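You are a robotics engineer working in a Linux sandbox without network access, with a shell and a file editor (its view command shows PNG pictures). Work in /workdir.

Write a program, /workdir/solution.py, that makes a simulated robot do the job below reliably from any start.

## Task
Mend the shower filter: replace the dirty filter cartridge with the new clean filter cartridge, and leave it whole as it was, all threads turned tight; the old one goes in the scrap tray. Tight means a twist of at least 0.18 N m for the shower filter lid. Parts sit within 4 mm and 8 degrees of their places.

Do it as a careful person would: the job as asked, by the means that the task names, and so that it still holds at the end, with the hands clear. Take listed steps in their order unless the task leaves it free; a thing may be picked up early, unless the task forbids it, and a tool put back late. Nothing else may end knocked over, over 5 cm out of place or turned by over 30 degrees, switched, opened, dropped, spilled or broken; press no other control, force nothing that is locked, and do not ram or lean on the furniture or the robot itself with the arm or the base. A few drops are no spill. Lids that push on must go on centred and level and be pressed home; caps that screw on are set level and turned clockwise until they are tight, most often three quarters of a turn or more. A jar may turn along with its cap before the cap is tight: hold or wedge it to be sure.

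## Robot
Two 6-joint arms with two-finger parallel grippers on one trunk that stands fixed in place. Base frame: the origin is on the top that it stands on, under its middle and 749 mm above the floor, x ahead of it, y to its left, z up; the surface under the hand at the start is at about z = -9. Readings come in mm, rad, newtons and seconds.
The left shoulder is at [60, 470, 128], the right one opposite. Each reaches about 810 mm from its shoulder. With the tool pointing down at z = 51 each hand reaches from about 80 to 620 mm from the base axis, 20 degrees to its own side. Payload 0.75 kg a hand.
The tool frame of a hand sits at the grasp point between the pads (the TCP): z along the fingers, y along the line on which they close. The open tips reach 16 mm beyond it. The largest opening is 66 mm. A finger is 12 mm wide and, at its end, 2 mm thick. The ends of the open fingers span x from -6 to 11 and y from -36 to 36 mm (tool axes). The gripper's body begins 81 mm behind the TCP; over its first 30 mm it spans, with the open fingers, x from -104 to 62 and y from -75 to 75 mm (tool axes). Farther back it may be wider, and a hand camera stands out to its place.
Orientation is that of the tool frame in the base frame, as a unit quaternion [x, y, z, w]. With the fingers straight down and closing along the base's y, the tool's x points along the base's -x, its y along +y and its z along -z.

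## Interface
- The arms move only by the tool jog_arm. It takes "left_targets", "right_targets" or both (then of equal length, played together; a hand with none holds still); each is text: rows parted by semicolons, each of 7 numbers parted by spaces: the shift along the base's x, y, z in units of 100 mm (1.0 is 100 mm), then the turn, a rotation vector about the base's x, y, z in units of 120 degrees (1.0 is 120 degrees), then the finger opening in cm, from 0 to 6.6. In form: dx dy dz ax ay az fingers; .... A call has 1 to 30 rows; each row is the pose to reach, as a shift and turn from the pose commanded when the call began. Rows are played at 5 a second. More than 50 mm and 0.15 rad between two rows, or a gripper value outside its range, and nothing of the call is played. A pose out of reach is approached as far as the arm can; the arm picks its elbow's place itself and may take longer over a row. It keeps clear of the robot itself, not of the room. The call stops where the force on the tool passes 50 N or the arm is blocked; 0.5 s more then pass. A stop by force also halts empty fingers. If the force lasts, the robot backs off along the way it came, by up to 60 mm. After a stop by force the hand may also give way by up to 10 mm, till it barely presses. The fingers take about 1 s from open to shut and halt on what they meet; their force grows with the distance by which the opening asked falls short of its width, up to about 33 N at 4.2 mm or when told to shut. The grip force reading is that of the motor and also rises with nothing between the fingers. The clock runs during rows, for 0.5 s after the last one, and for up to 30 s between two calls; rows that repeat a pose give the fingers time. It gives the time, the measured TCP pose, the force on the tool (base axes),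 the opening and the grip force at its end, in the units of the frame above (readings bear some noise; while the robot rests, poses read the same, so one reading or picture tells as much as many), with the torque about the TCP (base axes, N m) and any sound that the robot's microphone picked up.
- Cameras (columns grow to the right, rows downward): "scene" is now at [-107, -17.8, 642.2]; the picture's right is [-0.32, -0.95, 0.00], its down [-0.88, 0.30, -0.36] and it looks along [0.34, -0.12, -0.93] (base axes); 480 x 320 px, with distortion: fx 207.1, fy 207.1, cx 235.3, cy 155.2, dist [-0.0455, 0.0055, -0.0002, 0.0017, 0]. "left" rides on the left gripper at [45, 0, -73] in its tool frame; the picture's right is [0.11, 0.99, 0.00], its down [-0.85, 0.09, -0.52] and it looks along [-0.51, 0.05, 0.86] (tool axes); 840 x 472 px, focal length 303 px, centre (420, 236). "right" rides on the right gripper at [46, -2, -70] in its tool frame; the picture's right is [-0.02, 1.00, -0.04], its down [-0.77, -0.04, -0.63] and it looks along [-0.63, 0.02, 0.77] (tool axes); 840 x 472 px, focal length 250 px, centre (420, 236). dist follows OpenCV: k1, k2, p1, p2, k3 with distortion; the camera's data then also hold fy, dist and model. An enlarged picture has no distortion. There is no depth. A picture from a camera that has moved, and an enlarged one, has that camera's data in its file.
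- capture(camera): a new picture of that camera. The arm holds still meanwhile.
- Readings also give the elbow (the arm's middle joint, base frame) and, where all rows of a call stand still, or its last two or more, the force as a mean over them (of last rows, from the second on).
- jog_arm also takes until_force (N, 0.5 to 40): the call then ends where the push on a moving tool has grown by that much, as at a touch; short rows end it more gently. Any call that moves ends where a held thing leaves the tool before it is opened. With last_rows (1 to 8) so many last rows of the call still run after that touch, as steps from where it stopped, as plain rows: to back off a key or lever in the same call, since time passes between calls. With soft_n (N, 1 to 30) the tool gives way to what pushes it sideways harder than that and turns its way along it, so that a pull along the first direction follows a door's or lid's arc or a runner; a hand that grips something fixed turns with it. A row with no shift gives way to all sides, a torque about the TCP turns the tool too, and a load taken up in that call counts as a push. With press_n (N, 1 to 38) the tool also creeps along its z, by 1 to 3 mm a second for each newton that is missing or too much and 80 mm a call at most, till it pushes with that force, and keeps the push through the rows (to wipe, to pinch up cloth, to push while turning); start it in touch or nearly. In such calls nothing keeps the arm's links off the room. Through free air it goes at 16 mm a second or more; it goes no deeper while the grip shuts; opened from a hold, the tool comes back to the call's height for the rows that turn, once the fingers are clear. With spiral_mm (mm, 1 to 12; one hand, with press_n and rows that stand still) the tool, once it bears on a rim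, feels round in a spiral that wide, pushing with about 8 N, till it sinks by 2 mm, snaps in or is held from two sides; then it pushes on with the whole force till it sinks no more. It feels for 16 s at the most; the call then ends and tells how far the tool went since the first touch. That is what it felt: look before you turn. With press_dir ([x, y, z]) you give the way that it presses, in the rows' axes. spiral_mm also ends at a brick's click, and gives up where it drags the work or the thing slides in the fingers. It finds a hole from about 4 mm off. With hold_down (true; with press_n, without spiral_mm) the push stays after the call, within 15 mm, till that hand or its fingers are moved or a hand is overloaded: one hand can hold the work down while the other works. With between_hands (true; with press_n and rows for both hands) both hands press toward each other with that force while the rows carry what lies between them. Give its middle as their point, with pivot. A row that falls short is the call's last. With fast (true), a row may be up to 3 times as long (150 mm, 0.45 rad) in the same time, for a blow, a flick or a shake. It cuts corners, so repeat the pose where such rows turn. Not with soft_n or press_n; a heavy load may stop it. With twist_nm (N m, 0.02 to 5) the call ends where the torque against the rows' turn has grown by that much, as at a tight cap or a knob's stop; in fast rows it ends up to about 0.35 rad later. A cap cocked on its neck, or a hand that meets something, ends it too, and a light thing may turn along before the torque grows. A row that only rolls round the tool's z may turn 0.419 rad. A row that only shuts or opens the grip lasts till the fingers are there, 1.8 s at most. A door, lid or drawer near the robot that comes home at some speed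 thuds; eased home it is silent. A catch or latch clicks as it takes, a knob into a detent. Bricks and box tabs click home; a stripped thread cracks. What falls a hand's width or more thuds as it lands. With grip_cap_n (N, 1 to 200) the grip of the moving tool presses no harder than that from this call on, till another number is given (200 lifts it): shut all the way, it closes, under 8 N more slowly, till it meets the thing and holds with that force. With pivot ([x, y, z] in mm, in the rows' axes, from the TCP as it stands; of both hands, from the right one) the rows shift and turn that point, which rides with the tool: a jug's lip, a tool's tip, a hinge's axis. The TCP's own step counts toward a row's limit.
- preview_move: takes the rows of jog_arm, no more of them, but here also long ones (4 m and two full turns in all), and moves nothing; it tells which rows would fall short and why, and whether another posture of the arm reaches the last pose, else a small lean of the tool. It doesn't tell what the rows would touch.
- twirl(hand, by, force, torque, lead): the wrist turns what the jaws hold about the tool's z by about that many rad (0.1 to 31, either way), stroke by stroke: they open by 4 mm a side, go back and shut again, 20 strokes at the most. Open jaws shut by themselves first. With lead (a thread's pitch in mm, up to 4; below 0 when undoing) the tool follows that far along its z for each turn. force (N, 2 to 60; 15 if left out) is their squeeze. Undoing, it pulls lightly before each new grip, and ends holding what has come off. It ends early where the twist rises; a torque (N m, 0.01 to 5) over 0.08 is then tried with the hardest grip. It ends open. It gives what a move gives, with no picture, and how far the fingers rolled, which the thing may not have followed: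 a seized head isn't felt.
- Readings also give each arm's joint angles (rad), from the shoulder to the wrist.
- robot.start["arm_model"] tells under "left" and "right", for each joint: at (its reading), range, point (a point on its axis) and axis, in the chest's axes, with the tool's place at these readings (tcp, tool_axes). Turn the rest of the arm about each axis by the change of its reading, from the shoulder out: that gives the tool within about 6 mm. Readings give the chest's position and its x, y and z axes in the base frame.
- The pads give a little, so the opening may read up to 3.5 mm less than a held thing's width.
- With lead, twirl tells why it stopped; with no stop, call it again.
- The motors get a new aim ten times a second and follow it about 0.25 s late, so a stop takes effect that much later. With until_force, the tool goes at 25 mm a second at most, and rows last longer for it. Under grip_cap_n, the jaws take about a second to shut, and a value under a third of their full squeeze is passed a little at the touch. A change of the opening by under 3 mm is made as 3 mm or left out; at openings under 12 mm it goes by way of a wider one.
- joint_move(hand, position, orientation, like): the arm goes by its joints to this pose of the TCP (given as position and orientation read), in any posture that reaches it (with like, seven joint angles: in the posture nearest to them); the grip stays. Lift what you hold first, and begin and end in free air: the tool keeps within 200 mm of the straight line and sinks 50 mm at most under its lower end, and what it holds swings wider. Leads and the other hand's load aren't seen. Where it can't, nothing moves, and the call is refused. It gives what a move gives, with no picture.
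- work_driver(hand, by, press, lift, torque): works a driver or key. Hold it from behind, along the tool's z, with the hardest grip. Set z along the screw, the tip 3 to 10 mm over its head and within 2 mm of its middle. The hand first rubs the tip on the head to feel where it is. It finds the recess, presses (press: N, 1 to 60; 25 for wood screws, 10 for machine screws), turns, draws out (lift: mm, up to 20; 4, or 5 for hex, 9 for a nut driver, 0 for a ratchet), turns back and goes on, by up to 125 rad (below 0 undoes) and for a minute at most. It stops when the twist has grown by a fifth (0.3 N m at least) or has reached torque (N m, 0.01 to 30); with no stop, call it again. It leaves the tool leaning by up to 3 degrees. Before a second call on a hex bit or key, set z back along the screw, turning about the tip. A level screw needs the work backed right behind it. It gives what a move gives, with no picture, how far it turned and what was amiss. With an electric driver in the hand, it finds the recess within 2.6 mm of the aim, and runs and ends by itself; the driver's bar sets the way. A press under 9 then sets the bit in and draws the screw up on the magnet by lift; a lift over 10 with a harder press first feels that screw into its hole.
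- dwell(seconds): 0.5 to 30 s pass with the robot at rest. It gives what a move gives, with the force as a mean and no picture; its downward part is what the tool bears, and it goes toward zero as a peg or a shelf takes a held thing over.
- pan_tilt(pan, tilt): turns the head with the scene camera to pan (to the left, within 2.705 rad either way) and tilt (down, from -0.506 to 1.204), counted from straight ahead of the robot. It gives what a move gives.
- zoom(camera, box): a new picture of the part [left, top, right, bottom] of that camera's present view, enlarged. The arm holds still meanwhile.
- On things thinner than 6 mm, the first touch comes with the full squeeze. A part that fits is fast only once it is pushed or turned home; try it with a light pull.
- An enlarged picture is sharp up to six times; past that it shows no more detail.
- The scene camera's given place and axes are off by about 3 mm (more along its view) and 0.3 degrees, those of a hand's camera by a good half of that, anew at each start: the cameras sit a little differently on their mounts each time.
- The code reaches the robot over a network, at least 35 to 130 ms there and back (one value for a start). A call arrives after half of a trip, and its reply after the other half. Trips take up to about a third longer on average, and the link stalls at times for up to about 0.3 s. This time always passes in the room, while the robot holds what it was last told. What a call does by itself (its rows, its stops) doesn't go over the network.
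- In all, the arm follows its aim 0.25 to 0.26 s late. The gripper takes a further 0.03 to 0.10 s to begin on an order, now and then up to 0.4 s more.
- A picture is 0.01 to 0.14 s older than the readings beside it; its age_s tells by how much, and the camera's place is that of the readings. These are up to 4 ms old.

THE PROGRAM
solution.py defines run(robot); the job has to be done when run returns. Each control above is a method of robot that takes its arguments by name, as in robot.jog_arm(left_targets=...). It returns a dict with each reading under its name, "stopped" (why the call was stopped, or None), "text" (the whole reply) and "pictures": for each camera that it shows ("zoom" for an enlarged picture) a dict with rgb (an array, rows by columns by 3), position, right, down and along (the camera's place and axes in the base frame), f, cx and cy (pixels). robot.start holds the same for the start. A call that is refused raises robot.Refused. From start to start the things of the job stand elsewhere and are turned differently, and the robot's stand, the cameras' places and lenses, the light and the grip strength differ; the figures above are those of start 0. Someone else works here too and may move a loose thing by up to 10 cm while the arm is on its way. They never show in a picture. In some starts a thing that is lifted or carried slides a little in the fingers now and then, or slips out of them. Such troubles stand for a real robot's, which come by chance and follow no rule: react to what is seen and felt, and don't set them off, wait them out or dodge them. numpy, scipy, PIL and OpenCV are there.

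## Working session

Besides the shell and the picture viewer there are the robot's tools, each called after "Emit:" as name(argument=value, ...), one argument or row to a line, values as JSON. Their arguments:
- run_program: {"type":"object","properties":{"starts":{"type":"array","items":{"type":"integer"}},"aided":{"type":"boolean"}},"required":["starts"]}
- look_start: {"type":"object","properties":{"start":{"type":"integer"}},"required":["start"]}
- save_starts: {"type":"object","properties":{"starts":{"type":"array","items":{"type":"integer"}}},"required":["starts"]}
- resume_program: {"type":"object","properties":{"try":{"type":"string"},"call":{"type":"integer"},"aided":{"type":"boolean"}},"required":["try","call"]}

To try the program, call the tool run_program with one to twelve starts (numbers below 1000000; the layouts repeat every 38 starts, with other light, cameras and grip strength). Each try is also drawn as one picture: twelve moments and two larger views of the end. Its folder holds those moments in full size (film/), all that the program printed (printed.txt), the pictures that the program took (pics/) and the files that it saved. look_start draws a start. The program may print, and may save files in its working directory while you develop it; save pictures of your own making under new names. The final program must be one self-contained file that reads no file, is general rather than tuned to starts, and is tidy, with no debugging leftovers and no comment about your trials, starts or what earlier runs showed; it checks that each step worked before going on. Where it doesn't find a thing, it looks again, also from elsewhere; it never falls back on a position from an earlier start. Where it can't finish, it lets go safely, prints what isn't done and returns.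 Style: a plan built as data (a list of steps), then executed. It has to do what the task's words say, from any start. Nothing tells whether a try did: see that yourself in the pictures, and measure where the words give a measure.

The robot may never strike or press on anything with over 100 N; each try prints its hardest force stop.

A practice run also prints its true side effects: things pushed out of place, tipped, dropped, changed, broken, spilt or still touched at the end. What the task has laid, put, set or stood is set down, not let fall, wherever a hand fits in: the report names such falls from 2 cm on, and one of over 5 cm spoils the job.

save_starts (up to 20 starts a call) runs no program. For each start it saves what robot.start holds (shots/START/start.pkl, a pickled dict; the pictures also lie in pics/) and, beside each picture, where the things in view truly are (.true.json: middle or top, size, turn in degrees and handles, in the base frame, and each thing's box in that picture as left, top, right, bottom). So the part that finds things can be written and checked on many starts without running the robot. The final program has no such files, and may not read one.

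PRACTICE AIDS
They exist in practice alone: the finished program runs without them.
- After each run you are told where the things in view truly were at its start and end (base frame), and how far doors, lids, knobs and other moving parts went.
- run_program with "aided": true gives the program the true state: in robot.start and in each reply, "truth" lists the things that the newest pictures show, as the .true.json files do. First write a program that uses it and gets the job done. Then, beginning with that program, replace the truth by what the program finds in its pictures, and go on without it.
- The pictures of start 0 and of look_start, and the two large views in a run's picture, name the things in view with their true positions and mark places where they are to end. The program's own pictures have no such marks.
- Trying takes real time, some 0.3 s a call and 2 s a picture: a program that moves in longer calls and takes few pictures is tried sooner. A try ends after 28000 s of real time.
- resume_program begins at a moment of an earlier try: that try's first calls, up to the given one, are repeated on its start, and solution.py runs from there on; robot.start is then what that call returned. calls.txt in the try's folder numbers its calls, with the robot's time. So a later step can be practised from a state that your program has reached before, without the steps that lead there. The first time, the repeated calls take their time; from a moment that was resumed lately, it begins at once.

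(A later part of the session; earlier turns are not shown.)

```bash
cd /workdir && cat src/i_repair.py src/y_run.py; ls src; cat dev/spy.py dev/full.py
```

```text
# -------------------------------------------------------------- the repair

THREAD_PITCH = 2.0
FEWEST_TURNS, MOST_TURNS = 2.1, 7.0     # to undo or do up the thread
TIGHT_TWIST = 0.18      # N m
FULL_TURN = 2 * math.pi


class Repair(Handler):
    """The steps of the repair, and the skills that the lid's thread calls for."""

    def __init__(self, robot):
        super().__init__(robot)
        self.calibrated = []    # the sides that are
        self.hold = None        # how the housing is being held
        self.home = None        # the site where the filter stood before it was moved for room
        self.idle_twists = []   # what the wrist reads as it turns in free air
        self.tight = False
        self.inspected = False

    # -- holding and turning

    def holder_room(self, hold, distances=(0, STAND_OFF)):
        """What the holding arm takes up at these distances from its grip."""
        grip = side_grip(self.scene.body(self.scene.housing), hold.axes)
        postures = [hold.holder.solve(grip.backed(distance)) for distance in distances]
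        return [solid for joints in postures if joints is not None for solid in hold.holder.solids(joints, WIDE_OPEN)]

    def make_room(self):
        """Move a loose part, or else the filter, so that both hands can get at the filter."""
        scene, planner, housing = self.scene, self.planner, self.scene.body(self.scene.housing)
        for part in (scene.clean, scene.lid):
            hold = None if part.fitted else planner.hold(housing.foot, but=(part,))
            if hold:
                return self.shift(part, planner.spots(part, scene.body(part).foot, self.holder_room(hold))[:40], TILTS)
        spots = (spot for spot in planner.spots(scene.housing, housing.foot, room=15)
                 if all(planner.hold(spot + 8 * heading(angle)) for angle in (0, 2.1, 4.2)))
        self.home = self.home or scene.housing.site
        self.shift(scene.housing, list(itertools.islice(spots, 3)), (0,))

    def plan_hold(self):
        scene = self.scene
        hold = self.hold or self.planner.hold(scene.body(scene.housing).foot)
        if hold is None:
            self.make_room()
            hold = self.planner.hold(scene.body(scene.housing).foot)
        if hold is None:
            raise Trouble("there is no room to hold the filter")
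        return hold

    def hold_housing(self, hold):
        arm, scene = hold.holder, self.scene

        def grip():
            return side_grip(scene.body(scene.housing), hold.axes)

        if self.hold:
            return
        self.park(hold.turner)
        arm.fingers(WIDE_OPEN)
        self.travel(arm, grip().backed(STAND_OFF).shifted(30 * UP))
        self.look_round(arm)
        scene.expect(arm.side, scene.housing)
        arm.settle(grip().backed(STAND_OFF - 5), 1.5, height_within=2.5)
        scene.expect(arm.side, scene.housing)
        self.at_work.append(arm)
        arm.settle(grip(), 1.3)
        self.shut_on(arm, 2 * WALL_R, "housing")
        arm.bear(-3 * UP)
        self.hold = hold
        scene.note_standing(scene.housing, scene.body(scene.housing).foot)
        scene.expect(arm.side, scene.housing)

    def release_housing(self):
        arm, scene, self.hold = self.hold.holder, self.scene, None
        self.withdraw(arm)
        scene.note_standing(scene.housing, scene.body(scene.housing).foot)
        scene.expect(arm.side, scene.housing)

    def roll_to(self, arm, azimuth):
        """The roll that takes the hand, over the lid, to this azimuth."""
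        joints = arm.solve(lid_grip(self.scene.body(self.scene.lid), azimuth))
        if joints is None:
            raise Trouble("the lid is out of reach")
        return joints[5] - arm.joints[5]

    def look_down_on_housing(self, arm, azimuth):
        """Where the housing stands, as this arm finds it from the posture in which it turns the lid."""
        scene = self.scene
        closed = replace(scene.body(scene.housing), shape=CLOSED_FILTER)
        arm.fingers(opening_for(LID))
        self.travel(arm, lid_grip(closed, azimuth).backed(STAND_OFF))
        scene.expect(arm.side, scene.housing)
        return scene.body(scene.housing)

    def grip_lid(self, hold, azimuth):
        """Grip the lid on the housing anew, at this azimuth."""
        arm, scene = hold.turner, self.scene
        lid = scene.body(scene.lid)
        if arm in self.at_work:
            gripped = arm.pose.apply(PAD)
            self.withdraw(arm, max(lid.top[2] - gripped[2], 0) + 16)
            arm.fingers(opening_for(LID))
            arm.roll(self.roll_to(arm, azimuth))
            self.idle_twists.append(arm.twist)
            lid = replace(lid, foot=np.r_[gripped[:2], lid.foot[2]])
        else:
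            self.look_down_on_housing(arm, azimuth)
            lid = scene.body(scene.lid)
            arm.line(lid_grip(lid, azimuth).backed(18))
        view, fit = scene.glance(arm.side, scene.housing, lid, 8.0)
        if fit is None:
            raise Trouble("the lid is not where it was left")
        lid = fit.body.moved(view.to_camera.inverse())
        if degrees_between(lid.axis, UP) > 8:
            scene.note(scene.lid, body=lid)
            raise Trouble("the lid sits askew")
        lid = replace(lid, foot=lid.top - LID_H * lid.scale * UP, axis=UP)
        scene.lid.raised = (lid.foot - scene.body(scene.housing).foot)[2] / lid.scale
        self.at_work.append(arm)
        arm.settle(lid_grip(lid, azimuth), 0.7 if hold.wide else 1.0)
        if hold.wide:
            arm.fingers(WIDE_OPEN)
            arm.settle(lid_grip(lid, azimuth, True), 2.0)
        self.shut_on(arm, 2 * (LID_R if hold.wide else NIPPLE_R), "lid")

    def twist(self, arm):
        """The twist that the turning hand puts on the lid, without the wrist's own friction."""
        return arm.twist - np.mean([0.1, *self.idle_twists])

    def stroke(self, hold, azimuth):
        """Turn the gripped lid along its thread, to this azimuth or till it stalls.
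        Gives the turns made, and whether it stalled."""
        arm, lid = hold.turner, self.scene.body(self.scene.lid)
        angle = self.roll_to(arm, azimuth)
        centring = (lid.top - arm.pose.apply(PAD)) * [1, 1, 0]
        arm.bear(0.5 * centring + (0.5 if angle < 0 else -2.5) * UP)
        pieces = max(1, math.ceil(abs(angle) / 0.8))
        for count in range(1, pieces + 1):
            arm.roll(angle / pieces, -THREAD_PITCH * angle / pieces / FULL_TURN)
            if self.twist(arm) > 1.1 * TIGHT_TWIST:
                return abs(angle) * count / pieces / FULL_TURN, True
        return abs(angle) / FULL_TURN, False

    def wring(self, hold):
        """Turn the gripped lid on in short steps. Gives the twist that it has held out against."""
        step, count, repeats = (0.015, 60, 2) if hold.wide else (0.07, 8, 3)
        twists = [0.0] * repeats
        for _ in range(min(count, int((hold.most - hold.least) / step))):
            hold.turner.roll(step)
            twists = sorted([*twists, self.twist(hold.turner)])[1:]
            if twists[0] > 2 * TIGHT_TWIST:
                break
        return twists[0]

    def comes_off(self, hold):
        """Try the gripped lid with a light pull."""
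        def span():
            return hold.turner.pose.p[2] - hold.holder.pose.p[2]

        start, before = hold.turner.pose, span()
        hold.turner.bear(11 * UP)
        if span() > before + 5:
            return True
        hold.turner.line(start, touching=True)
        return False

    def unscrew(self, hold):
        """Turn the lid off its thread and lift it."""
        lid, turns, stalls = self.scene.lid, 0.0, 0
        self.grip_lid(hold, hold.least)
        stuck_below = min(lid.raised + 1, LID_SEAT + 4)
        while True:
            made, stalled = self.stroke(hold, hold.most)
            turns, stalls = turns + made, stalls + stalled
            if (stalled or turns > FEWEST_TURNS) and self.comes_off(hold):
                break
            if stalls > 4 or turns > MOST_TURNS:
                raise Trouble("the lid does not come off")
            if stalled and stalls > 1 or turns - made > 1.3 and lid.raised < stuck_below:
                self.loosen(self.planner.widened(hold))
            self.grip_lid(hold, hold.least)
        self.scene.note(lid, body=grip_on(self.scene.body(lid)), hand=hold.turner)
        self.lift(lid)

    def loosen(self, hold):
        self.grip_lid(hold, hold.least)
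        self.stroke(hold, min(hold.most, hold.least + 1.5))

    def screw_down(self, hold):
        """Turn the gripped lid down till it stalls or sinks no further. Gives the twist that it holds out against."""
        turns, turns_when_down = 0.0, 0.0
        while turns < MOST_TURNS and turns_when_down < 1.5:
            made, stalled = self.stroke(hold, hold.least)
            turns += made
            turns_when_down += made * (self.scene.lid.raised < LID_SEAT + 1)
            self.grip_lid(hold, hold.most)
            twist = self.wring(hold) if stalled else 0.0
            if twist > TIGHT_TWIST:
                return twist
        return 0.0

    # -- the steps

    def survey(self):
        scene = self.scene
        for arm in self.arms.values():
            arm.glide(arm.solve(self.rest_pose(arm)))
        self.rig.turn_head(0.0, 1.2)
        scene.map_table(scene.view("scene", WORKSPACE))
        self.find_lost_parts()
        self.look_from_all_round(lambda camera: scene.find_tray(scene.view(camera, WORKSPACE)), "scrap tray")

    def calibrate(self):
        """Look at the filter with each hand from several postures, as unlike as can be."""
        scene = self.scene
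        for side in SIDES[len(self.calibrated):]:
            arm, postures, looks = self.arms[side], [], 0
            while looks < 5 and len(postures) < 8:
                pose = self.planner.viewpoint(arm, scene.body(scene.housing).middle, 135 if looks else 180, postures)
                if pose is None:
                    break
                self.travel(arm, pose, 30.0)
                postures.append(arm.joints)
                scene.review()
                looks += scene.sight(side, scene.housing, unmoved=True)
            self.park(arm)
            if postures and not looks:
                raise Trouble(f"the {side} camera has not seen the filter")
            self.calibrated.append(side)

    def take_lid_off(self):
        lid, hold = self.scene.lid, self.plan_hold()
        self.hold_housing(hold)
        if lid.fitted:
            self.unscrew(hold)
        else:
            self.pick(lid, Transfer(hold.turner, 0, (hold.least + hold.most) / 2, None))
        self.set_aside(lid, self.holder_room(hold))
        self.release_housing()

    def scrap_dirty_cartridge(self):
        scene = self.scene
        transfer = self.make_ready(scene.dirty, scene.ground(scene.tray.pose.p), TILTS)
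        self.pick(scene.dirty, transfer)
        self.set_down(scene.dirty, transfer.place)

    def fit_clean_cartridge(self):
        scene, part = self.scene, self.scene.clean
        transfer = self.make_ready(part, scene.body(scene.housing).at(FLOOR_H), TILTS)
        self.pick(part, transfer)
        arm, azimuth = transfer.arm, self.carry(part, transfer.place)
        scene.expect(arm.side, scene.housing)
        housing = scene.body(scene.housing)
        arm.settle(self.poised(part, housing.top + 6 * UP, azimuth), 1.0, part.body.foot, 2.5)
        if self.lower(part, housing.top[2] - 5) > 2:
            raise Trouble("the cartridge has met the housing's rim")
        arm.settle(self.poised(part, housing.at(FLOOR_H + 20), azimuth), 1.3, part.body.foot, 3.0)
        scene.check_grip(part)
        if self.lower(part, housing.at(FLOOR_H)[2]) > 3:
            raise Trouble("the cartridge does not go down into its seat")
        scene.note(part, True, FLOOR_H)
        self.withdraw(arm)
        scene.expect(arm.side, scene.housing)

    def put_lid_on(self):
        scene, hold = self.scene, self.plan_hold()
        arm, lid = hold.turner, scene.lid
        transfer = self.make_ready(lid, scene.body(scene.housing).at(HOUSING_H), (0,), (arm.side,),
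                                   self.holder_room(hold, (0,)))
        self.hold_housing(hold)
        rim = self.look_down_on_housing(arm, hold.most).at(HOUSING_H)
        self.pick(lid, transfer)
        self.carry(lid, rim, hold.most)
        for offset in [ORIGIN] + [radius * heading(angle) for radius in (1.8, 3.5) for angle in range(6)]:
            arm.settle(self.poised(lid, rim + offset + 4 * UP, hold.most), 0.6, lid.body.foot, 2.0)
            self.lower(lid, rim[2] - 5)
            scene.check_grip(lid)
            if scene.body(lid).foot[2] < rim[2] - 2.5:
                return scene.note(lid, True, HOUSING_H - 4.5)
        raise Trouble("the lid does not go over the housing's neck")

    def tighten_lid(self):
        lid, hold = self.scene.lid, self.plan_hold()
        self.hold_housing(hold)
        if hold.turner not in self.at_work:
            self.grip_lid(hold, hold.most)
        twist = self.screw_down(hold)
        if twist < 1.7 * TIGHT_TWIST and lid.raised < LID_SEAT + 3:
            hold = self.planner.widened(hold)
            self.grip_lid(hold, hold.most)
            twist = max(twist, self.wring(hold))
        self.release(hold.turner)
        self.withdraw(hold.turner)
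        self.release_housing()
        if lid.raised > LID_SEAT + 1.5:
            self.take_lid_off()
            raise Trouble("the lid had jammed short of its seat")
        if twist < 1.2 * TIGHT_TWIST:
            raise Trouble("the lid does not come tight")
        self.tight = True

    def put_filter_back(self):
        scene = self.scene
        home = self.calibration.standing(CLOSED_FILTER, self.home)
        if self.planner.clearance([Solid.rod(home.at(10), home.top, home.radius)],
                                  scene.solids(but=(scene.housing,)) + [scene.tray]) > 0:
            self.shift(scene.housing, [home.foot], (0,))
        self.home = None

    def inspect(self):
        self.clear_hands()
        self.scene.review()
        self.scene.expect("scene", self.scene.housing)
        self.inspected = True

    def lid_is_off(self):
        return not self.planner.is_on_housing(self.scene.body(self.scene.lid))

    def dirty_is_scrapped(self):
        body = self.scene.body(self.scene.dirty)
        return self.scene.in_tray(body.foot) and self.scene.in_tray(body.middle)

    # -- getting over troubles

    def empty_hands(self):
        for part in self.scene.parts:
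            if part.hand:
                self.lift(part)
                self.set_aside(part)

    def clear_hands(self):
        self.hold = None
        for arm in self.at_work[::-1]:
            self.withdraw(arm)
        for arm in sorted(self.arms.values(), key=lambda arm: -arm.pose.p[2]):
            self.park(arm)

    def recover(self):
        """Bring the hands to rest, empty, and find out where everything is."""
        if self.scene.tray is not None:
            self.empty_hands()
            self.clear_hands()
            self.scene.review()
            self.find_lost_parts()

    def ground_load(self):
        """Lower what is still held until it rests on whatever is under it."""
        for part in self.scene.parts:
            if part.hand:
                for _ in range(25):
                    if self.lower(part, self.scene.body(part).foot[2] - 6) > 0:
                        break
                self.scene.note(part)

    def give_up(self):
        for action in (self.empty_hands, self.ground_load, self.clear_hands):
            with contextlib.suppress(Trouble):
                action()


# ---------------------------------------------------------------- the plan

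TRIES = 8       # for each step


@dataclass(frozen=True)
class Step:
    aim: str
    act: Callable
    is_done: Callable


PLAN = [
    Step("find the filter, the clean cartridge and the scrap tray", Repair.survey,
         lambda job: job.scene.tray is not None),
    Step("calibrate both arms on the filter", Repair.calibrate,
         lambda job: len(job.calibrated) == len(SIDES)),
    Step("unscrew the lid and stand it aside", Repair.take_lid_off,
         lambda job: job.lid_is_off() or job.scene.clean.fitted and job.scene.lid.fitted),
    Step("put the dirty cartridge in the scrap tray", Repair.scrap_dirty_cartridge,
         Repair.dirty_is_scrapped),
    Step("seat the clean cartridge in the housing", Repair.fit_clean_cartridge,
         lambda job: job.scene.clean.fitted),
    Step("set the lid level on its thread", Repair.put_lid_on,
         lambda job: job.scene.lid.fitted),
    Step("turn the lid tight", Repair.tighten_lid,
         lambda job: job.tight),
    Step("stand the filter back where it was", Repair.put_filter_back,
         lambda job: job.home is None),
    Step("clear the hands and look the work over", Repair.inspect,
         lambda job: job.inspected),
]


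def run(robot):
    """Work on the first step that isn't done, until all are or one has failed too often."""
    job, tries = Repair(robot), collections.Counter()
    step, troubled = PLAN[0], False
    while tries[step] < TRIES:
        try:
            if troubled or job.scene.lost_parts():
                job.recover()
            step, troubled = next((step for step in PLAN if not step.is_done(job)), None), False
            if step is None:
                print("Done: the clean cartridge is in, the lid is tight and the dirty cartridge is in the tray.")
                return
            step.act(job)
        except Trouble as trouble:
            print(f"While trying to {step.aim}: {trouble}.")
            troubled = True
        tries[step] += 1
    job.give_up()
    print("Not done: " + "; ".join(left.aim for left in PLAN[PLAN.index(step):]) + ".")
a_kin.py
b_parts.py
c_view.py
d_calib.py
e_arm.py
f_scene.py
g_plan.py
h_job.py
i_repair.py
y_run.py


import builtins, pickle, traceback
np.set_printoptions(precision=1,suppress=True,linewidth=200)
_out=open('out.txt','w')
def dprint(*a): builtins.print(*a,file=_out,flush=True)
class Spy:
    def __init__(s,robot):
        global SPY; SPY=s
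        s.r=robot; s.start=robot.start; s.Refused=robot.Refused; s.n=0; s.last=robot.start; s.T={}; s.shown={}
        s.note(robot.start)
    def note(s,r):
        for t in r.get('truth',[]):
            if 'centre' in t: s.T[t['name'].replace('shower filter ','').split()[0]]=t
        o=''
        for k,t in s.T.items():
            v='%d,%d,%d y%d t%d'%(*t['centre'],t['yaw'],t['tilt'])
            if s.shown.get(k)!=v: s.shown[k]=v; o+=f' | {k[:5]} {v}'
        return o
    def __getattr__(s,name):
        def f(**k):
            r=getattr(s.r,name)(**k); s.n+=1
            if 't' in r: s.last=r
            o=f'  {s.n} {name[:4]} '+' '.join(f'{a}={np.round(b,2) if isinstance(b,(float,list)) else b}' for a,b in k.items() if 'targets' not in a and a not in('box','like','orientation'))
            for h in ('left','right'):
                if h+'_targets' in k:
                    rows=k[h+'_targets'].split(';'); w=np.array(rows[-1].split(),float); o+='%s n%d d(%.1f %.1f %.1f) r%.0f'%(h[0].upper(),len(rows),*w[:3]*100,np.linalg.norm(w[3:6])*120)
                    if 't' in r: o+=' > (%.1f %.1f %.1f) q%.2f F(%.0f %.0f %.0f) T%.2f w%.1f'%(*r[h+'_position'],r[h+'_joint angles'][6],*r[h+'_ft_force'],r[h+'_wrist_torque'][2],r[h+'_gripper_width'])
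            ex={a:b for a,b in r.items() if a not in s.KEYS and 'allow' not in a and 'mean' not in a and 'times' not in a and not a.startswith(('left_','right_'))}
            if r['stopped']: o+=f' STOP {r["stopped"]}'
            if ex: o+=f' EXTRA {ex}'
            dprint(o+s.note(r))
            return r
        return f
    KEYS={'stopped','text','t','chest position','chest axes','head pan, tilt','pictures','truth','taken','arm_model','stops so far'}

def keep(obj,rig,name='state'):
    r=rig.robot; rig.robot=None
    def flat(o,seen):
        for g in ('CARTRIDGE','LID','EMPTY_HOUSING','OPEN_FILTER','CLOSED_FILTER'):
            if o is globals()[g]: return ('G',g)
        if isinstance(o,(list,tuple)) and not hasattr(o,'_fields'): return ('L',type(o).__name__,[flat(x,seen) for x in o])
        if isinstance(o,dict): return ('D',{k:flat(v,seen) for k,v in o.items()})
        if hasattr(o,'__dict__') and type(o).__name__ in globals():
            if id(o) in seen: return ('R',id(o))
            seen[id(o)]=o; return ('O',type(o).__name__,id(o),{k:flat(v,seen) for k,v in o.__dict__.items() if k not in('rgb','dx','dy')})
        return ('V',o)
    pickle.dump(flat(obj,{}),open(name+'.pkl','wb')); rig.robot=r
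def restore(path):
    def build(f,seen):
        if f[0]=='G': return globals()[f[1]]
        if f[0]=='L': return (list if f[1]=='list' else tuple)([build(x,seen) for x in f[2]])
        if f[0]=='D': return {k:build(v,seen) for k,v in f[1].items()}
        if f[0]=='R': return seen[f[1]]
        if f[0]=='O':
            o=object.__new__(globals()[f[1]]); seen[f[2]]=o
            o.__dict__.update({k:build(v,seen) for k,v in f[3].items()}); return o
        return f[1]
    return build(pickle.load(open(path,'rb')),{})

def hook(cls,name,before=None,after=None):
    if not hasattr(cls,name): return
    f=getattr(cls,name)
    def g(*a,**k):
        if before: dprint(before(*a,**k))
        r=f(*a,**k)
        if after: dprint(after(r,*a,**k))
        return r
    setattr(cls,name,g)
def terr(S,part,body=None):
    k={'filter':'housing'}.get(part.name,part.name.split()[0]); t=SPY.T.get(k)
    if not t or not part.known: return ''
    b=body or S.body(part); c=b.at(39) if k=='housing' else b.middle
    return ' err %s'%(c-t['centre'])
_fit=View.fit
def _f(s,*a,**k):
    global LASTFIT; r=_fit(s,*a,**k); LASTFIT='none' if r is None else 'q%.2f pl%.1f~%.1f'%(r.quality,r.body.play,r.play_sd); return r
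View.fit=_f
_search=View.search; REC=open('fits.pkl','wb')
def _se(s,b,reach):
    global LASTFIT; r=_search(s,b,reach); LASTFIT='none' if r is None else 'q%.2f pl%.1f~%.1f'%(r.quality,r.body.play,r.play_sd)
    record(s,b,reach,r and r.body); return r
def record(s,b,reach,r):
    nm=lambda b:b and ([g for g in ('CARTRIDGE','LID','EMPTY_HOUSING','OPEN_FILTER','CLOSED_FILTER') if b.shape is globals()[g]][0],b.foot,b.axis,b.scale,b.play)
    pickle.dump(dict(n=SPY.n,cam=s.camera,jpg=cv2.imencode('.jpg',s.rgb.astype(np.uint8),[1,97,cv2.IMWRITE_JPEG_SAMPLING_FACTOR,cv2.IMWRITE_JPEG_SAMPLING_FACTOR_444])[1],f=s.f,c=s.centre,joints=s.joints,rp=(s.read_pose.p,s.read_pose.R),tc=(s.to_camera.p,s.to_camera.R),
        bl=[(x.pose.p,x.pose.R,x.half,x.is_round) for x in s.blockers],b=nm(b),reach=reach,r=nm(r),T=dict(SPY.T)),REC); REC.flush()
View.search=_se
_refit=View.refit
def _re(s,b,tool):
    global LASTFIT; r=_refit(s,b,tool); LASTFIT='none' if r is None else 'q%.2f'%r.quality
    record(s,b,(tool.p,tool.R),r and r.body); return r
View.refit=_re
_su=Calibration.surprise; SU=[]
def _s(s,x): r=_su(s,x); SU.append(round(r,1)); return r
Calibration.surprise=_s
def _sight(r,S,cam,part,*a,**k):
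    o=f' sight {cam} {part.name} {r} {LASTFIT} su{SU}'+terr(S,S.whole(part)); SU.clear(); return o
hook(Scene,'sight',after=_sight)
hook(Scene,'find',after=lambda r,S,cam,part:f'# find {cam} {part.name} {r}'+terr(S,part))
hook(Scene,'review',after=lambda r,S:'# review MOVED' if r else ' review ok')
hook(Scene,'check_grip',after=lambda r,S,p:f' grip {p.name} {LASTFIT} top{p.body.top} ax{np.degrees(p.body.axis[:2])}'+terr(S,p))
hook(Handler,'lower',after=lambda r,J,p,l:f'# lower {p.name} {r:.1f}'+terr(J.scene,p))
hook(Handler,'pick',before=lambda J,p,t:f'# pick {p.name} {t.arm.side} tilt {t.tilt}')
hook(Repair,'hold_housing',before=lambda J,h:f'# hold {h.holder.side} range {h.most-h.least:.1f}')
hook(Repair,'grip_lid',after=lambda r,J,h,az:f' regrip {LASTFIT} play {(J.scene.lid.raised-LID_SEAT)*J.calibration.scale:.1f}')
hook(Repair,'comes_off',after=lambda r,J,a:f'# comes_off {r}')
hook(Repair,'release_housing',after=lambda r,J:f'# released {LASTFIT}')
TW=[]; _tw=Repair.twist
def _t(s,a): r=_tw(s,a); TW.append(int(100*r)); return r
Repair.twist=_t
def _res(r,J,h): o=f'# resists {r:.2f} wide {h.wide} idle {np.mean(J.idle_twists):.2f} {TW}'; TW.clear(); return o
hook(Repair,'wring',after=_res)
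def showcal(c):
    sd=np.sqrt(np.diag(c.spread))
    dprint('# table %.1f~%.1f scale %.3f'%(c.table,sd[0],c.scale),*['%s %s~%s'%(h[0],np.degrees(c.x[c.OFFSETS[h]]),np.degrees(sd[c.OFFSETS[h]])) for h in SIDES])
def print(*a): dprint('#!',*a)
def _wrap(st):
    def act(job):
        global JOB; JOB=job
        dprint('## ',st.act.__name__,SPY.n,SPY.last['t']); keep(job,job.rig,'s%d'%SPY.n); st.act(job)
        if st.act.__name__ in('calibrate','put_lid_on'): showcal(job.calibration)
    return Step(st.aim,act,st.is_done)
PLAN=[_wrap(s) for s in PLAN]
_run=run
def run(robot):
    robot=Spy(robot)
    try: _run(robot)
    except Exception: dprint('#! CRASH',traceback.format_exc()[-900:].replace('\n','\n#'))
    dprint('#= calls',robot.n,'t',robot.last['t'],'cpu %.0f'%__import__('time').process_time())
```

```bash
cd /workdir && cat src/e_arm.py src/d_calib.py
```

```text
# ---------------------------------------------------------------- the arms

WIDE_OPEN = 66.0
POSE_WEIGHT = np.array([1, 1, 1, 200, 200, 200.0])
FRICTION = np.radians([0.33, 0.46, 0.45, 0.17, 0.15, 0.27])     # how far a joint trails its aim
LINK_BOXES = (                          # (link, spans along its x, y, z); link 6 is the tool
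    (1, (-25, 80), (-52, 52), (0, 220)),
    (1, (-25, 80), (-52, 52), (220, 325)),
    (2, (-25, 200), (-52, 52), (-24, 24)),
    (3, (0, 115), (-42, 42), (-47, 25)),
    (6, (-36, 24), (-30, 30), (-220, -100)),
    (6, (-27, 27), (-75, 75), (-102, -70)),
    (6, (-58, -27), (-25, 25), (-136, -100)),
    (6, (-110, -58), (-25, 25), (-136, -90)))
CAMERA_BOX = ((27, 62), (-9, 9), (-92, -70))
FINGER_SLICES = ((8.5, 5, 16, 4), (12, 12, 4, -12), (17, 22, -12, -30), (25, 33, -30, -70))   # half width, depth, z


def sag(joints):
    """How far gravity draws the soft joints from their aims."""
    frames = link_frames("right", np.r_[0, joints[1:]])
    upper, fore = (frames[2].p - frames[1].p)[0] / 300, (frames[4].p - frames[2].p)[0] / 300
    hand = frames[6].R[:, 2]
    moment = np.cross(hand, -UP)
    return np.radians([0, 0.1 + 0.5 * upper + 0.31 * fore + 0.06 * hand[0], 0.1 + 0.79 * fore + 0.16 * hand[0],
                       0.75 * moment @ frames[3].R[:, 0], 0.1 * moment @ frames[4].R[:, 1], 0])


def joint_steps(side, joints, pose):
    """The small joint changes that take the tool to a nearby pose."""
    slopes, here = jacobian(side, joints) * POSE_WEIGHT[:, None], forward(side, joints)
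    miss = np.r_[pose.p - here.p, turn_vector(pose.R @ here.R.T)] * POSE_WEIGHT
    return np.linalg.solve(slopes.T @ slopes + 100 * np.eye(6), slopes.T @ miss)


class Arm:
    """One arm, moved by true (calibrated) poses."""

    def __init__(self, rig, side):
        self.rig, self.side = rig, side
        self.opening = WIDE_OPEN
        self.signs = np.array([-1, 1, 1, -1, 1, -1]) if side == "left" else 1
        self.take(rig.robot.start)
        self.aim = forward(side, self.joints)   # the pose last commanded
        self.trim = np.zeros(6)                 # learnt: the lead that the joints need besides friction and sag
        self.blocked_at = []                    # postures in which it has met something on its way

    def take(self, readings):
        def read(name):
            return np.array(readings[f"{self.side}_{name}"], float)
        joints = read("joint angles")[[0, 1, 3, 4, 5, 6]] * self.signs
        self.joints = joints + joint_steps(self.side, joints, Pose(read("position"), forward(self.side, joints).R))
        self.width = float(read("gripper_width"))
        self.twist = abs(read("wrist_torque") @ self.pose.R[:, 2])

    @property
    def pose(self):
        return self.pose_at(self.joints)

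    def pose_at(self, joints):
        return self.rig.calibration.frames(self.side, joints)[-1]

    def solve(self, pose, near=None):
        return self.rig.calibration.solve(self.side, pose, near)

    def solids(self, joints=None, opening=None):
        """Boxes round the arm: its root first, the camera last."""
        frames = self.rig.calibration.frames(self.side, self.joints if joints is None else joints)
        gap = (self.width if opening is None else opening) / 2
        return ([Solid.box(frames[link], *spans) for link, *spans in LINK_BOXES]
                + [Solid.box(frames[6], (PAD[0] - half, PAD[0] + half), (sign * gap, sign * (gap + depth)), span)
                   for half, depth, *span in FINGER_SLICES for sign in (-1, 1)]
                + [Solid.box(frames[6], *CAMERA_BOX)])

    def order(self, aim, control, **arguments):
        reply = self.rig.call(control, **arguments)
        hindrance = reply["stopped"] or next((key for key in reply if "out of reach" in key), None)
        self.aim = forward(self.side, self.joints) if hindrance else aim
        if hindrance:
            if control == "joint_move" and "held thing" not in hindrance:
                self.blocked_at.append(self.joints)
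            raise Trouble(f"the {self.side} arm was held up: {hindrance}")

    def play(self, aims):
        """Command these poses, one a row."""
        for first in range(0, len(aims), 30):
            rows = aims[first:first + 30]
            numbers = [(*(aim.p - self.aim.p) / 100, *np.degrees(turn_vector(aim.R @ self.aim.R.T)) / 120,
                        self.opening / 10) for aim in rows]
            text = ";".join(" ".join(f"{v:.6f}" for v in row) for row in numbers)
            self.order(rows[-1], "jog_arm", **{f"{self.side}_targets": text})

    def aim_for(self, joints, slack):
        return forward(self.side, joints + slack - sag(joints) + self.trim)

    def retrim(self, slack):
        """Learn from where a move through free air has ended."""
        lead = joint_steps(self.side, self.joints, self.aim) + sag(self.joints) - self.trim
        excess = lead - np.where(np.abs(slack) < FRICTION, np.clip(lead, -FRICTION, FRICTION), slack)
        self.trim = np.clip(self.trim + 0.35 * np.clip(excess, -0.012, 0.012), -0.015, 0.015)

    def glide(self, joints):
        """Go to a posture by the joints."""
        slack = np.clip(8 * (joints - self.joints), -FRICTION, FRICTION)
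        aim = self.aim_for(joints, slack)
        self.order(aim, "joint_move", hand=self.side, position=aim.p.tolist(),
                   orientation=Rotation.from_matrix(aim.R).as_quat().tolist(),
                   like=np.insert(joints * self.signs, 2, 0).tolist())
        self.retrim(slack)

    def follow(self, path, touching=False):
        """Go through joint angles, one set a row, leading each joint by its friction and sag."""
        previous, slack, aims = self.joints, np.zeros(6), []
        moves = np.abs(np.array(path) - previous).max(0) > 0.001
        for joints in path:
            slack = np.clip(slack + 8 * (joints - previous) * moves, -FRICTION, FRICTION)
            aims.append(self.aim_for(joints, slack))
            previous = joints
        self.play(aims + aims[-1:])
        if not touching:
            self.retrim(slack)

    def line(self, goal, step=10.0, touching=False):
        start, path = self.pose, [self.joints]
        distance, angle = start.gap(goal)
        count = max(1, math.ceil(distance / step), math.ceil(angle / 0.1))
        for share in np.arange(1, count + 1) / count:
            path.append(self.solve(start.toward(goal, share), path[-1]))
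            if path[-1] is None:
                raise Trouble(f"the {self.side} arm cannot reach that far")
        self.follow(path[1:], touching)

    def settle(self, goal, within=1.0, point=PAD, height_within=1.5):
        """Go to a nearby pose, and creep on until this point of the tool is in its place."""
        for attempt in range(8):
            miss, leeway = self.pose.apply(point) - goal.apply(point), 1 + 0.1 * attempt
            if (length(miss[:2]) < within * leeway and abs(miss[2]) < height_within * leeway
                    and self.pose.gap(goal)[1] < 0.012 * leeway):
                return
            self.line(goal, step=6.0)
        if self.pose.gap(goal)[0] > 4 * max(within, height_within):
            raise Trouble(f"the {self.side} hand does not come to its place")

    def bear(self, shift=ORIGIN):
        """Lean on what the hand touches as if to move by this shift; with none, ease off."""
        self.line(self.pose.shifted(shift), step=4.0, touching=True)

    def roll(self, angle, rise=0.0):
        """Roll the hand about its own axis."""
        count = max(1, math.ceil(abs(angle) / 0.4))
        self.play([Pose(self.aim.p + share * rise * UP, self.aim.R @ about(2, share * angle))
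                   for share in np.arange(1, count + 1) / count])

    def fingers(self, opening):
        if opening != self.opening:
            self.opening = opening
            self.play([self.aim] * 3)


class Rig:
    """The robot with its arms, its cameras and their calibration."""

    def __init__(self, robot):
        self.robot = robot
        self.calibration = Calibration()
        self.arms = {side: Arm(self, side) for side in SIDES}
        self.lenses = {name: View(picture, name) for name, picture in robot.start["pictures"].items()}
        self.mounts = {side: forward(side, arm.joints).inverse() @ self.lenses[side].read_pose
                       for side, arm in self.arms.items()}

    def call(self, control, **arguments):
        try:
            reply = getattr(self.robot, control)(**arguments)
        except self.robot.Refused as refusal:
            raise Trouble(f"the robot refused {control}: {refusal}") from refusal
        if "left_position" in reply:
            for arm in self.arms.values():
                arm.take(reply)
        return reply

    def turn_head(self, pan, tilt):
        self.call("pan_tilt", pan=pan, tilt=tilt)
        self.lenses["scene"] = View(self.call("capture", camera="scene")["pictures"]["scene"], "scene")

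    def lens(self, camera):
        """The camera's full view as it stands now (its picture is an old one)."""
        lens = self.lenses[camera]
        if camera != "scene":
            lens.joints = self.arms[camera].joints
            lens.read_pose = forward(camera, lens.joints) @ self.mounts[camera]
        return lens

    def picture(self, camera, points, margin=0.0):
        """A new picture, enlarged on these points and `margin` mm around them."""
        lens = self.lens(camera)
        seen = self.calibration.camera_pose(lens).inverse().apply(np.reshape(points, (-1, 3)))
        pixels, border = lens.pixels(seen), margin * lens.f / np.maximum(seen[:, 2:], 30)
        low, high = np.clip([(pixels - border).min(0), (pixels + border).max(0)], 0, lens.size)
        finest = max(1 / 6, lens.f / max(seen[:, 2].mean(), 30) / 3.5)
        half = lens.size / 2 * min(1.0, max(finest, *((high - low) / lens.size)))
        middle = np.clip((low + high) / 2, half, lens.size - half)
        if camera != "scene" and half[0] > 0.45 * lens.size[0]:
            picture = self.call("capture", camera=camera)["pictures"][camera]
        else:
            box = [int(v) for v in (*middle - half, *middle + half)]
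            picture = self.call("zoom", camera=camera, box=box)["pictures"]["zoom"]
        return View(picture, camera, lens.joints)


# ------------------------------------------------------------- calibration

@dataclass
class Sighting:
    """A part seen standing upright, its foot `raised` above the table (at scale 1)."""
    camera: str
    joints: np.ndarray
    read_pose: Pose
    fit: Fit
    site: slice
    raised: float


class Calibration:
    """One estimate, from all sightings, of the arms' and cameras' errors, the table's height,
    the parts' scale and the sites where parts stand or stood."""

    TABLE, SCALE = 0, 1
    MOUNT = {"scene": slice(2, 8), "left": slice(8, 14), "right": slice(14, 20)}
    OFFSETS = {"left": slice(20, 26), "right": slice(29, 35)}
    SHIFT = {"left": slice(26, 29), "right": slice(35, 38)}

    def __init__(self):
        arm = [*np.radians([1.2, 0.4, 0.4, 3.5, 2.5, 3.0]), 7, 7, 4]
        hand_camera = [0.9, 0.9, 1.6, 0.003, 0.003, 0.003]
        self.sd = np.array([6, 0.1, 2, 2, 3.5, 0.005, 0.005, 0.005] + 2 * hand_camera + 2 * arm)
        self.prior = np.r_[-5.0, 1.0, np.zeros(36)]
        self.x = self.prior.copy()
        self.spread = np.diag(self.sd ** 2)
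        self.sightings = []

    @property
    def table(self):
        return float(self.x[self.TABLE])

    @property
    def scale(self):
        return float(self.x[self.SCALE])

    def new_site(self, point):
        """A site is an x, a y and the error that heights have there."""
        site, sd = [*point[:2], 0], np.array([60, 60, 2.0])
        self.spread = np.pad(self.spread, (0, 3)) + np.diag(np.r_[0 * self.x, sd ** 2])
        self.prior, self.x, self.sd = np.r_[self.prior, site], np.r_[self.x, site], np.r_[self.sd, sd]
        return slice(len(self.x) - 3, len(self.x))

    def standing(self, shape, site, raised=0.0):
        return Body(shape, self.x[site] + (self.table + raised * self.scale) * UP, UP, self.scale)

    def frames(self, side, joints):
        """Where an arm's links and its tool truly are at these joint readings."""
        shift = self.x[self.SHIFT[side]]
        return [frame.shifted(shift) for frame in link_frames(side, joints + self.x[self.OFFSETS[side]])]

    def solve(self, side, pose, near=None):
        """The joint readings at which the tool truly has this pose; None if it is out of reach."""
        joints = inverse(side, pose.shifted(-self.x[self.SHIFT[side]]), near)
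        return None if joints is None else joints - self.x[self.OFFSETS[side]]

    def camera_pose(self, seen):
        mount = self.x[self.MOUNT[seen.camera]]
        pose = seen.read_pose @ Pose(mount[:3], turn(mount[3:]))
        if seen.camera == "scene":
            return pose
        return self.frames(seen.camera, seen.joints)[-1] @ forward(seen.camera, seen.joints).inverse() @ pose

    def predict(self, seen, body):
        """A body's middle and axis in a camera's frame, and their slopes along the estimate."""
        camera = self.camera_pose(seen)
        middle, axis = (body.middle - camera.p) @ camera.R, body.axis @ camera.R
        slopes = np.zeros((6, len(self.x)))
        slopes[:, self.MOUNT[seen.camera]] = -np.block([
            [np.eye(3), np.cross(np.eye(3), middle).T], [np.zeros((3, 3)), np.cross(np.eye(3), axis).T]])
        if seen.camera != "scene":
            frames = self.frames(seen.camera, seen.joints)
            axes = np.array([f.R[:, i] for f, i in zip(frames, JOINT_AXES)])
            levers = body.middle - np.array([f.p for f in frames[:6]])
            slopes[:, self.OFFSETS[seen.camera]] = -np.c_[np.cross(axes, levers) @ camera.R,
                                                          np.cross(axes, body.axis) @ camera.R].T
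            slopes[:3, self.SHIFT[seen.camera]] = -camera.R.T
        return np.r_[middle, axis], slopes, camera

    def doubt(self, seen, body):
        """How far (mm) the body may appear from where it is expected in that camera."""
        slopes = self.predict(seen, body)[1][:3]
        return math.sqrt(np.linalg.eigvalsh(slopes @ self.spread @ slopes.T)[-1])

    def residual(self, sighting):
        found = sighting.fit.body
        body = self.standing(found.shape, sighting.site, sighting.raised)
        value, slopes, camera = self.predict(sighting, body)
        slopes[:3, sighting.site], slopes[:3, self.TABLE] = camera.R.T, camera.R[2]
        slopes[:3, self.SCALE] = camera.R[2] * (sighting.raised + found.shape.height / 2) - value[:3] / self.scale
        value[:3] *= found.scale / self.scale
        return sighting.fit.weight @ (value - np.r_[found.middle, found.axis]), sighting.fit.weight @ slopes

    def surprise(self, sighting):
        """How many standard deviations a new sighting lies from the estimate."""
        miss, slopes = self.residual(sighting)
        return math.sqrt(miss @ np.linalg.solve(np.eye(5) + slopes @ self.spread @ slopes.T, miss))

    def add(self, sighting):
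        self.sightings.append(sighting)
        for tolerance in (1e3, 12, 6, 3, 3, 3):
            information = np.diag(self.sd ** -2.0)
            gradient = (self.x - self.prior) / self.sd ** 2
            for seen in self.sightings:
                miss, slopes = self.residual(seen)
                trust = 1 / (1 + miss @ miss / tolerance ** 2)
                information += trust * slopes.T @ slopes
                gradient += trust * slopes.T @ miss
            self.spread = np.linalg.inv(information)
            self.x = self.x - self.spread @ gradient
```

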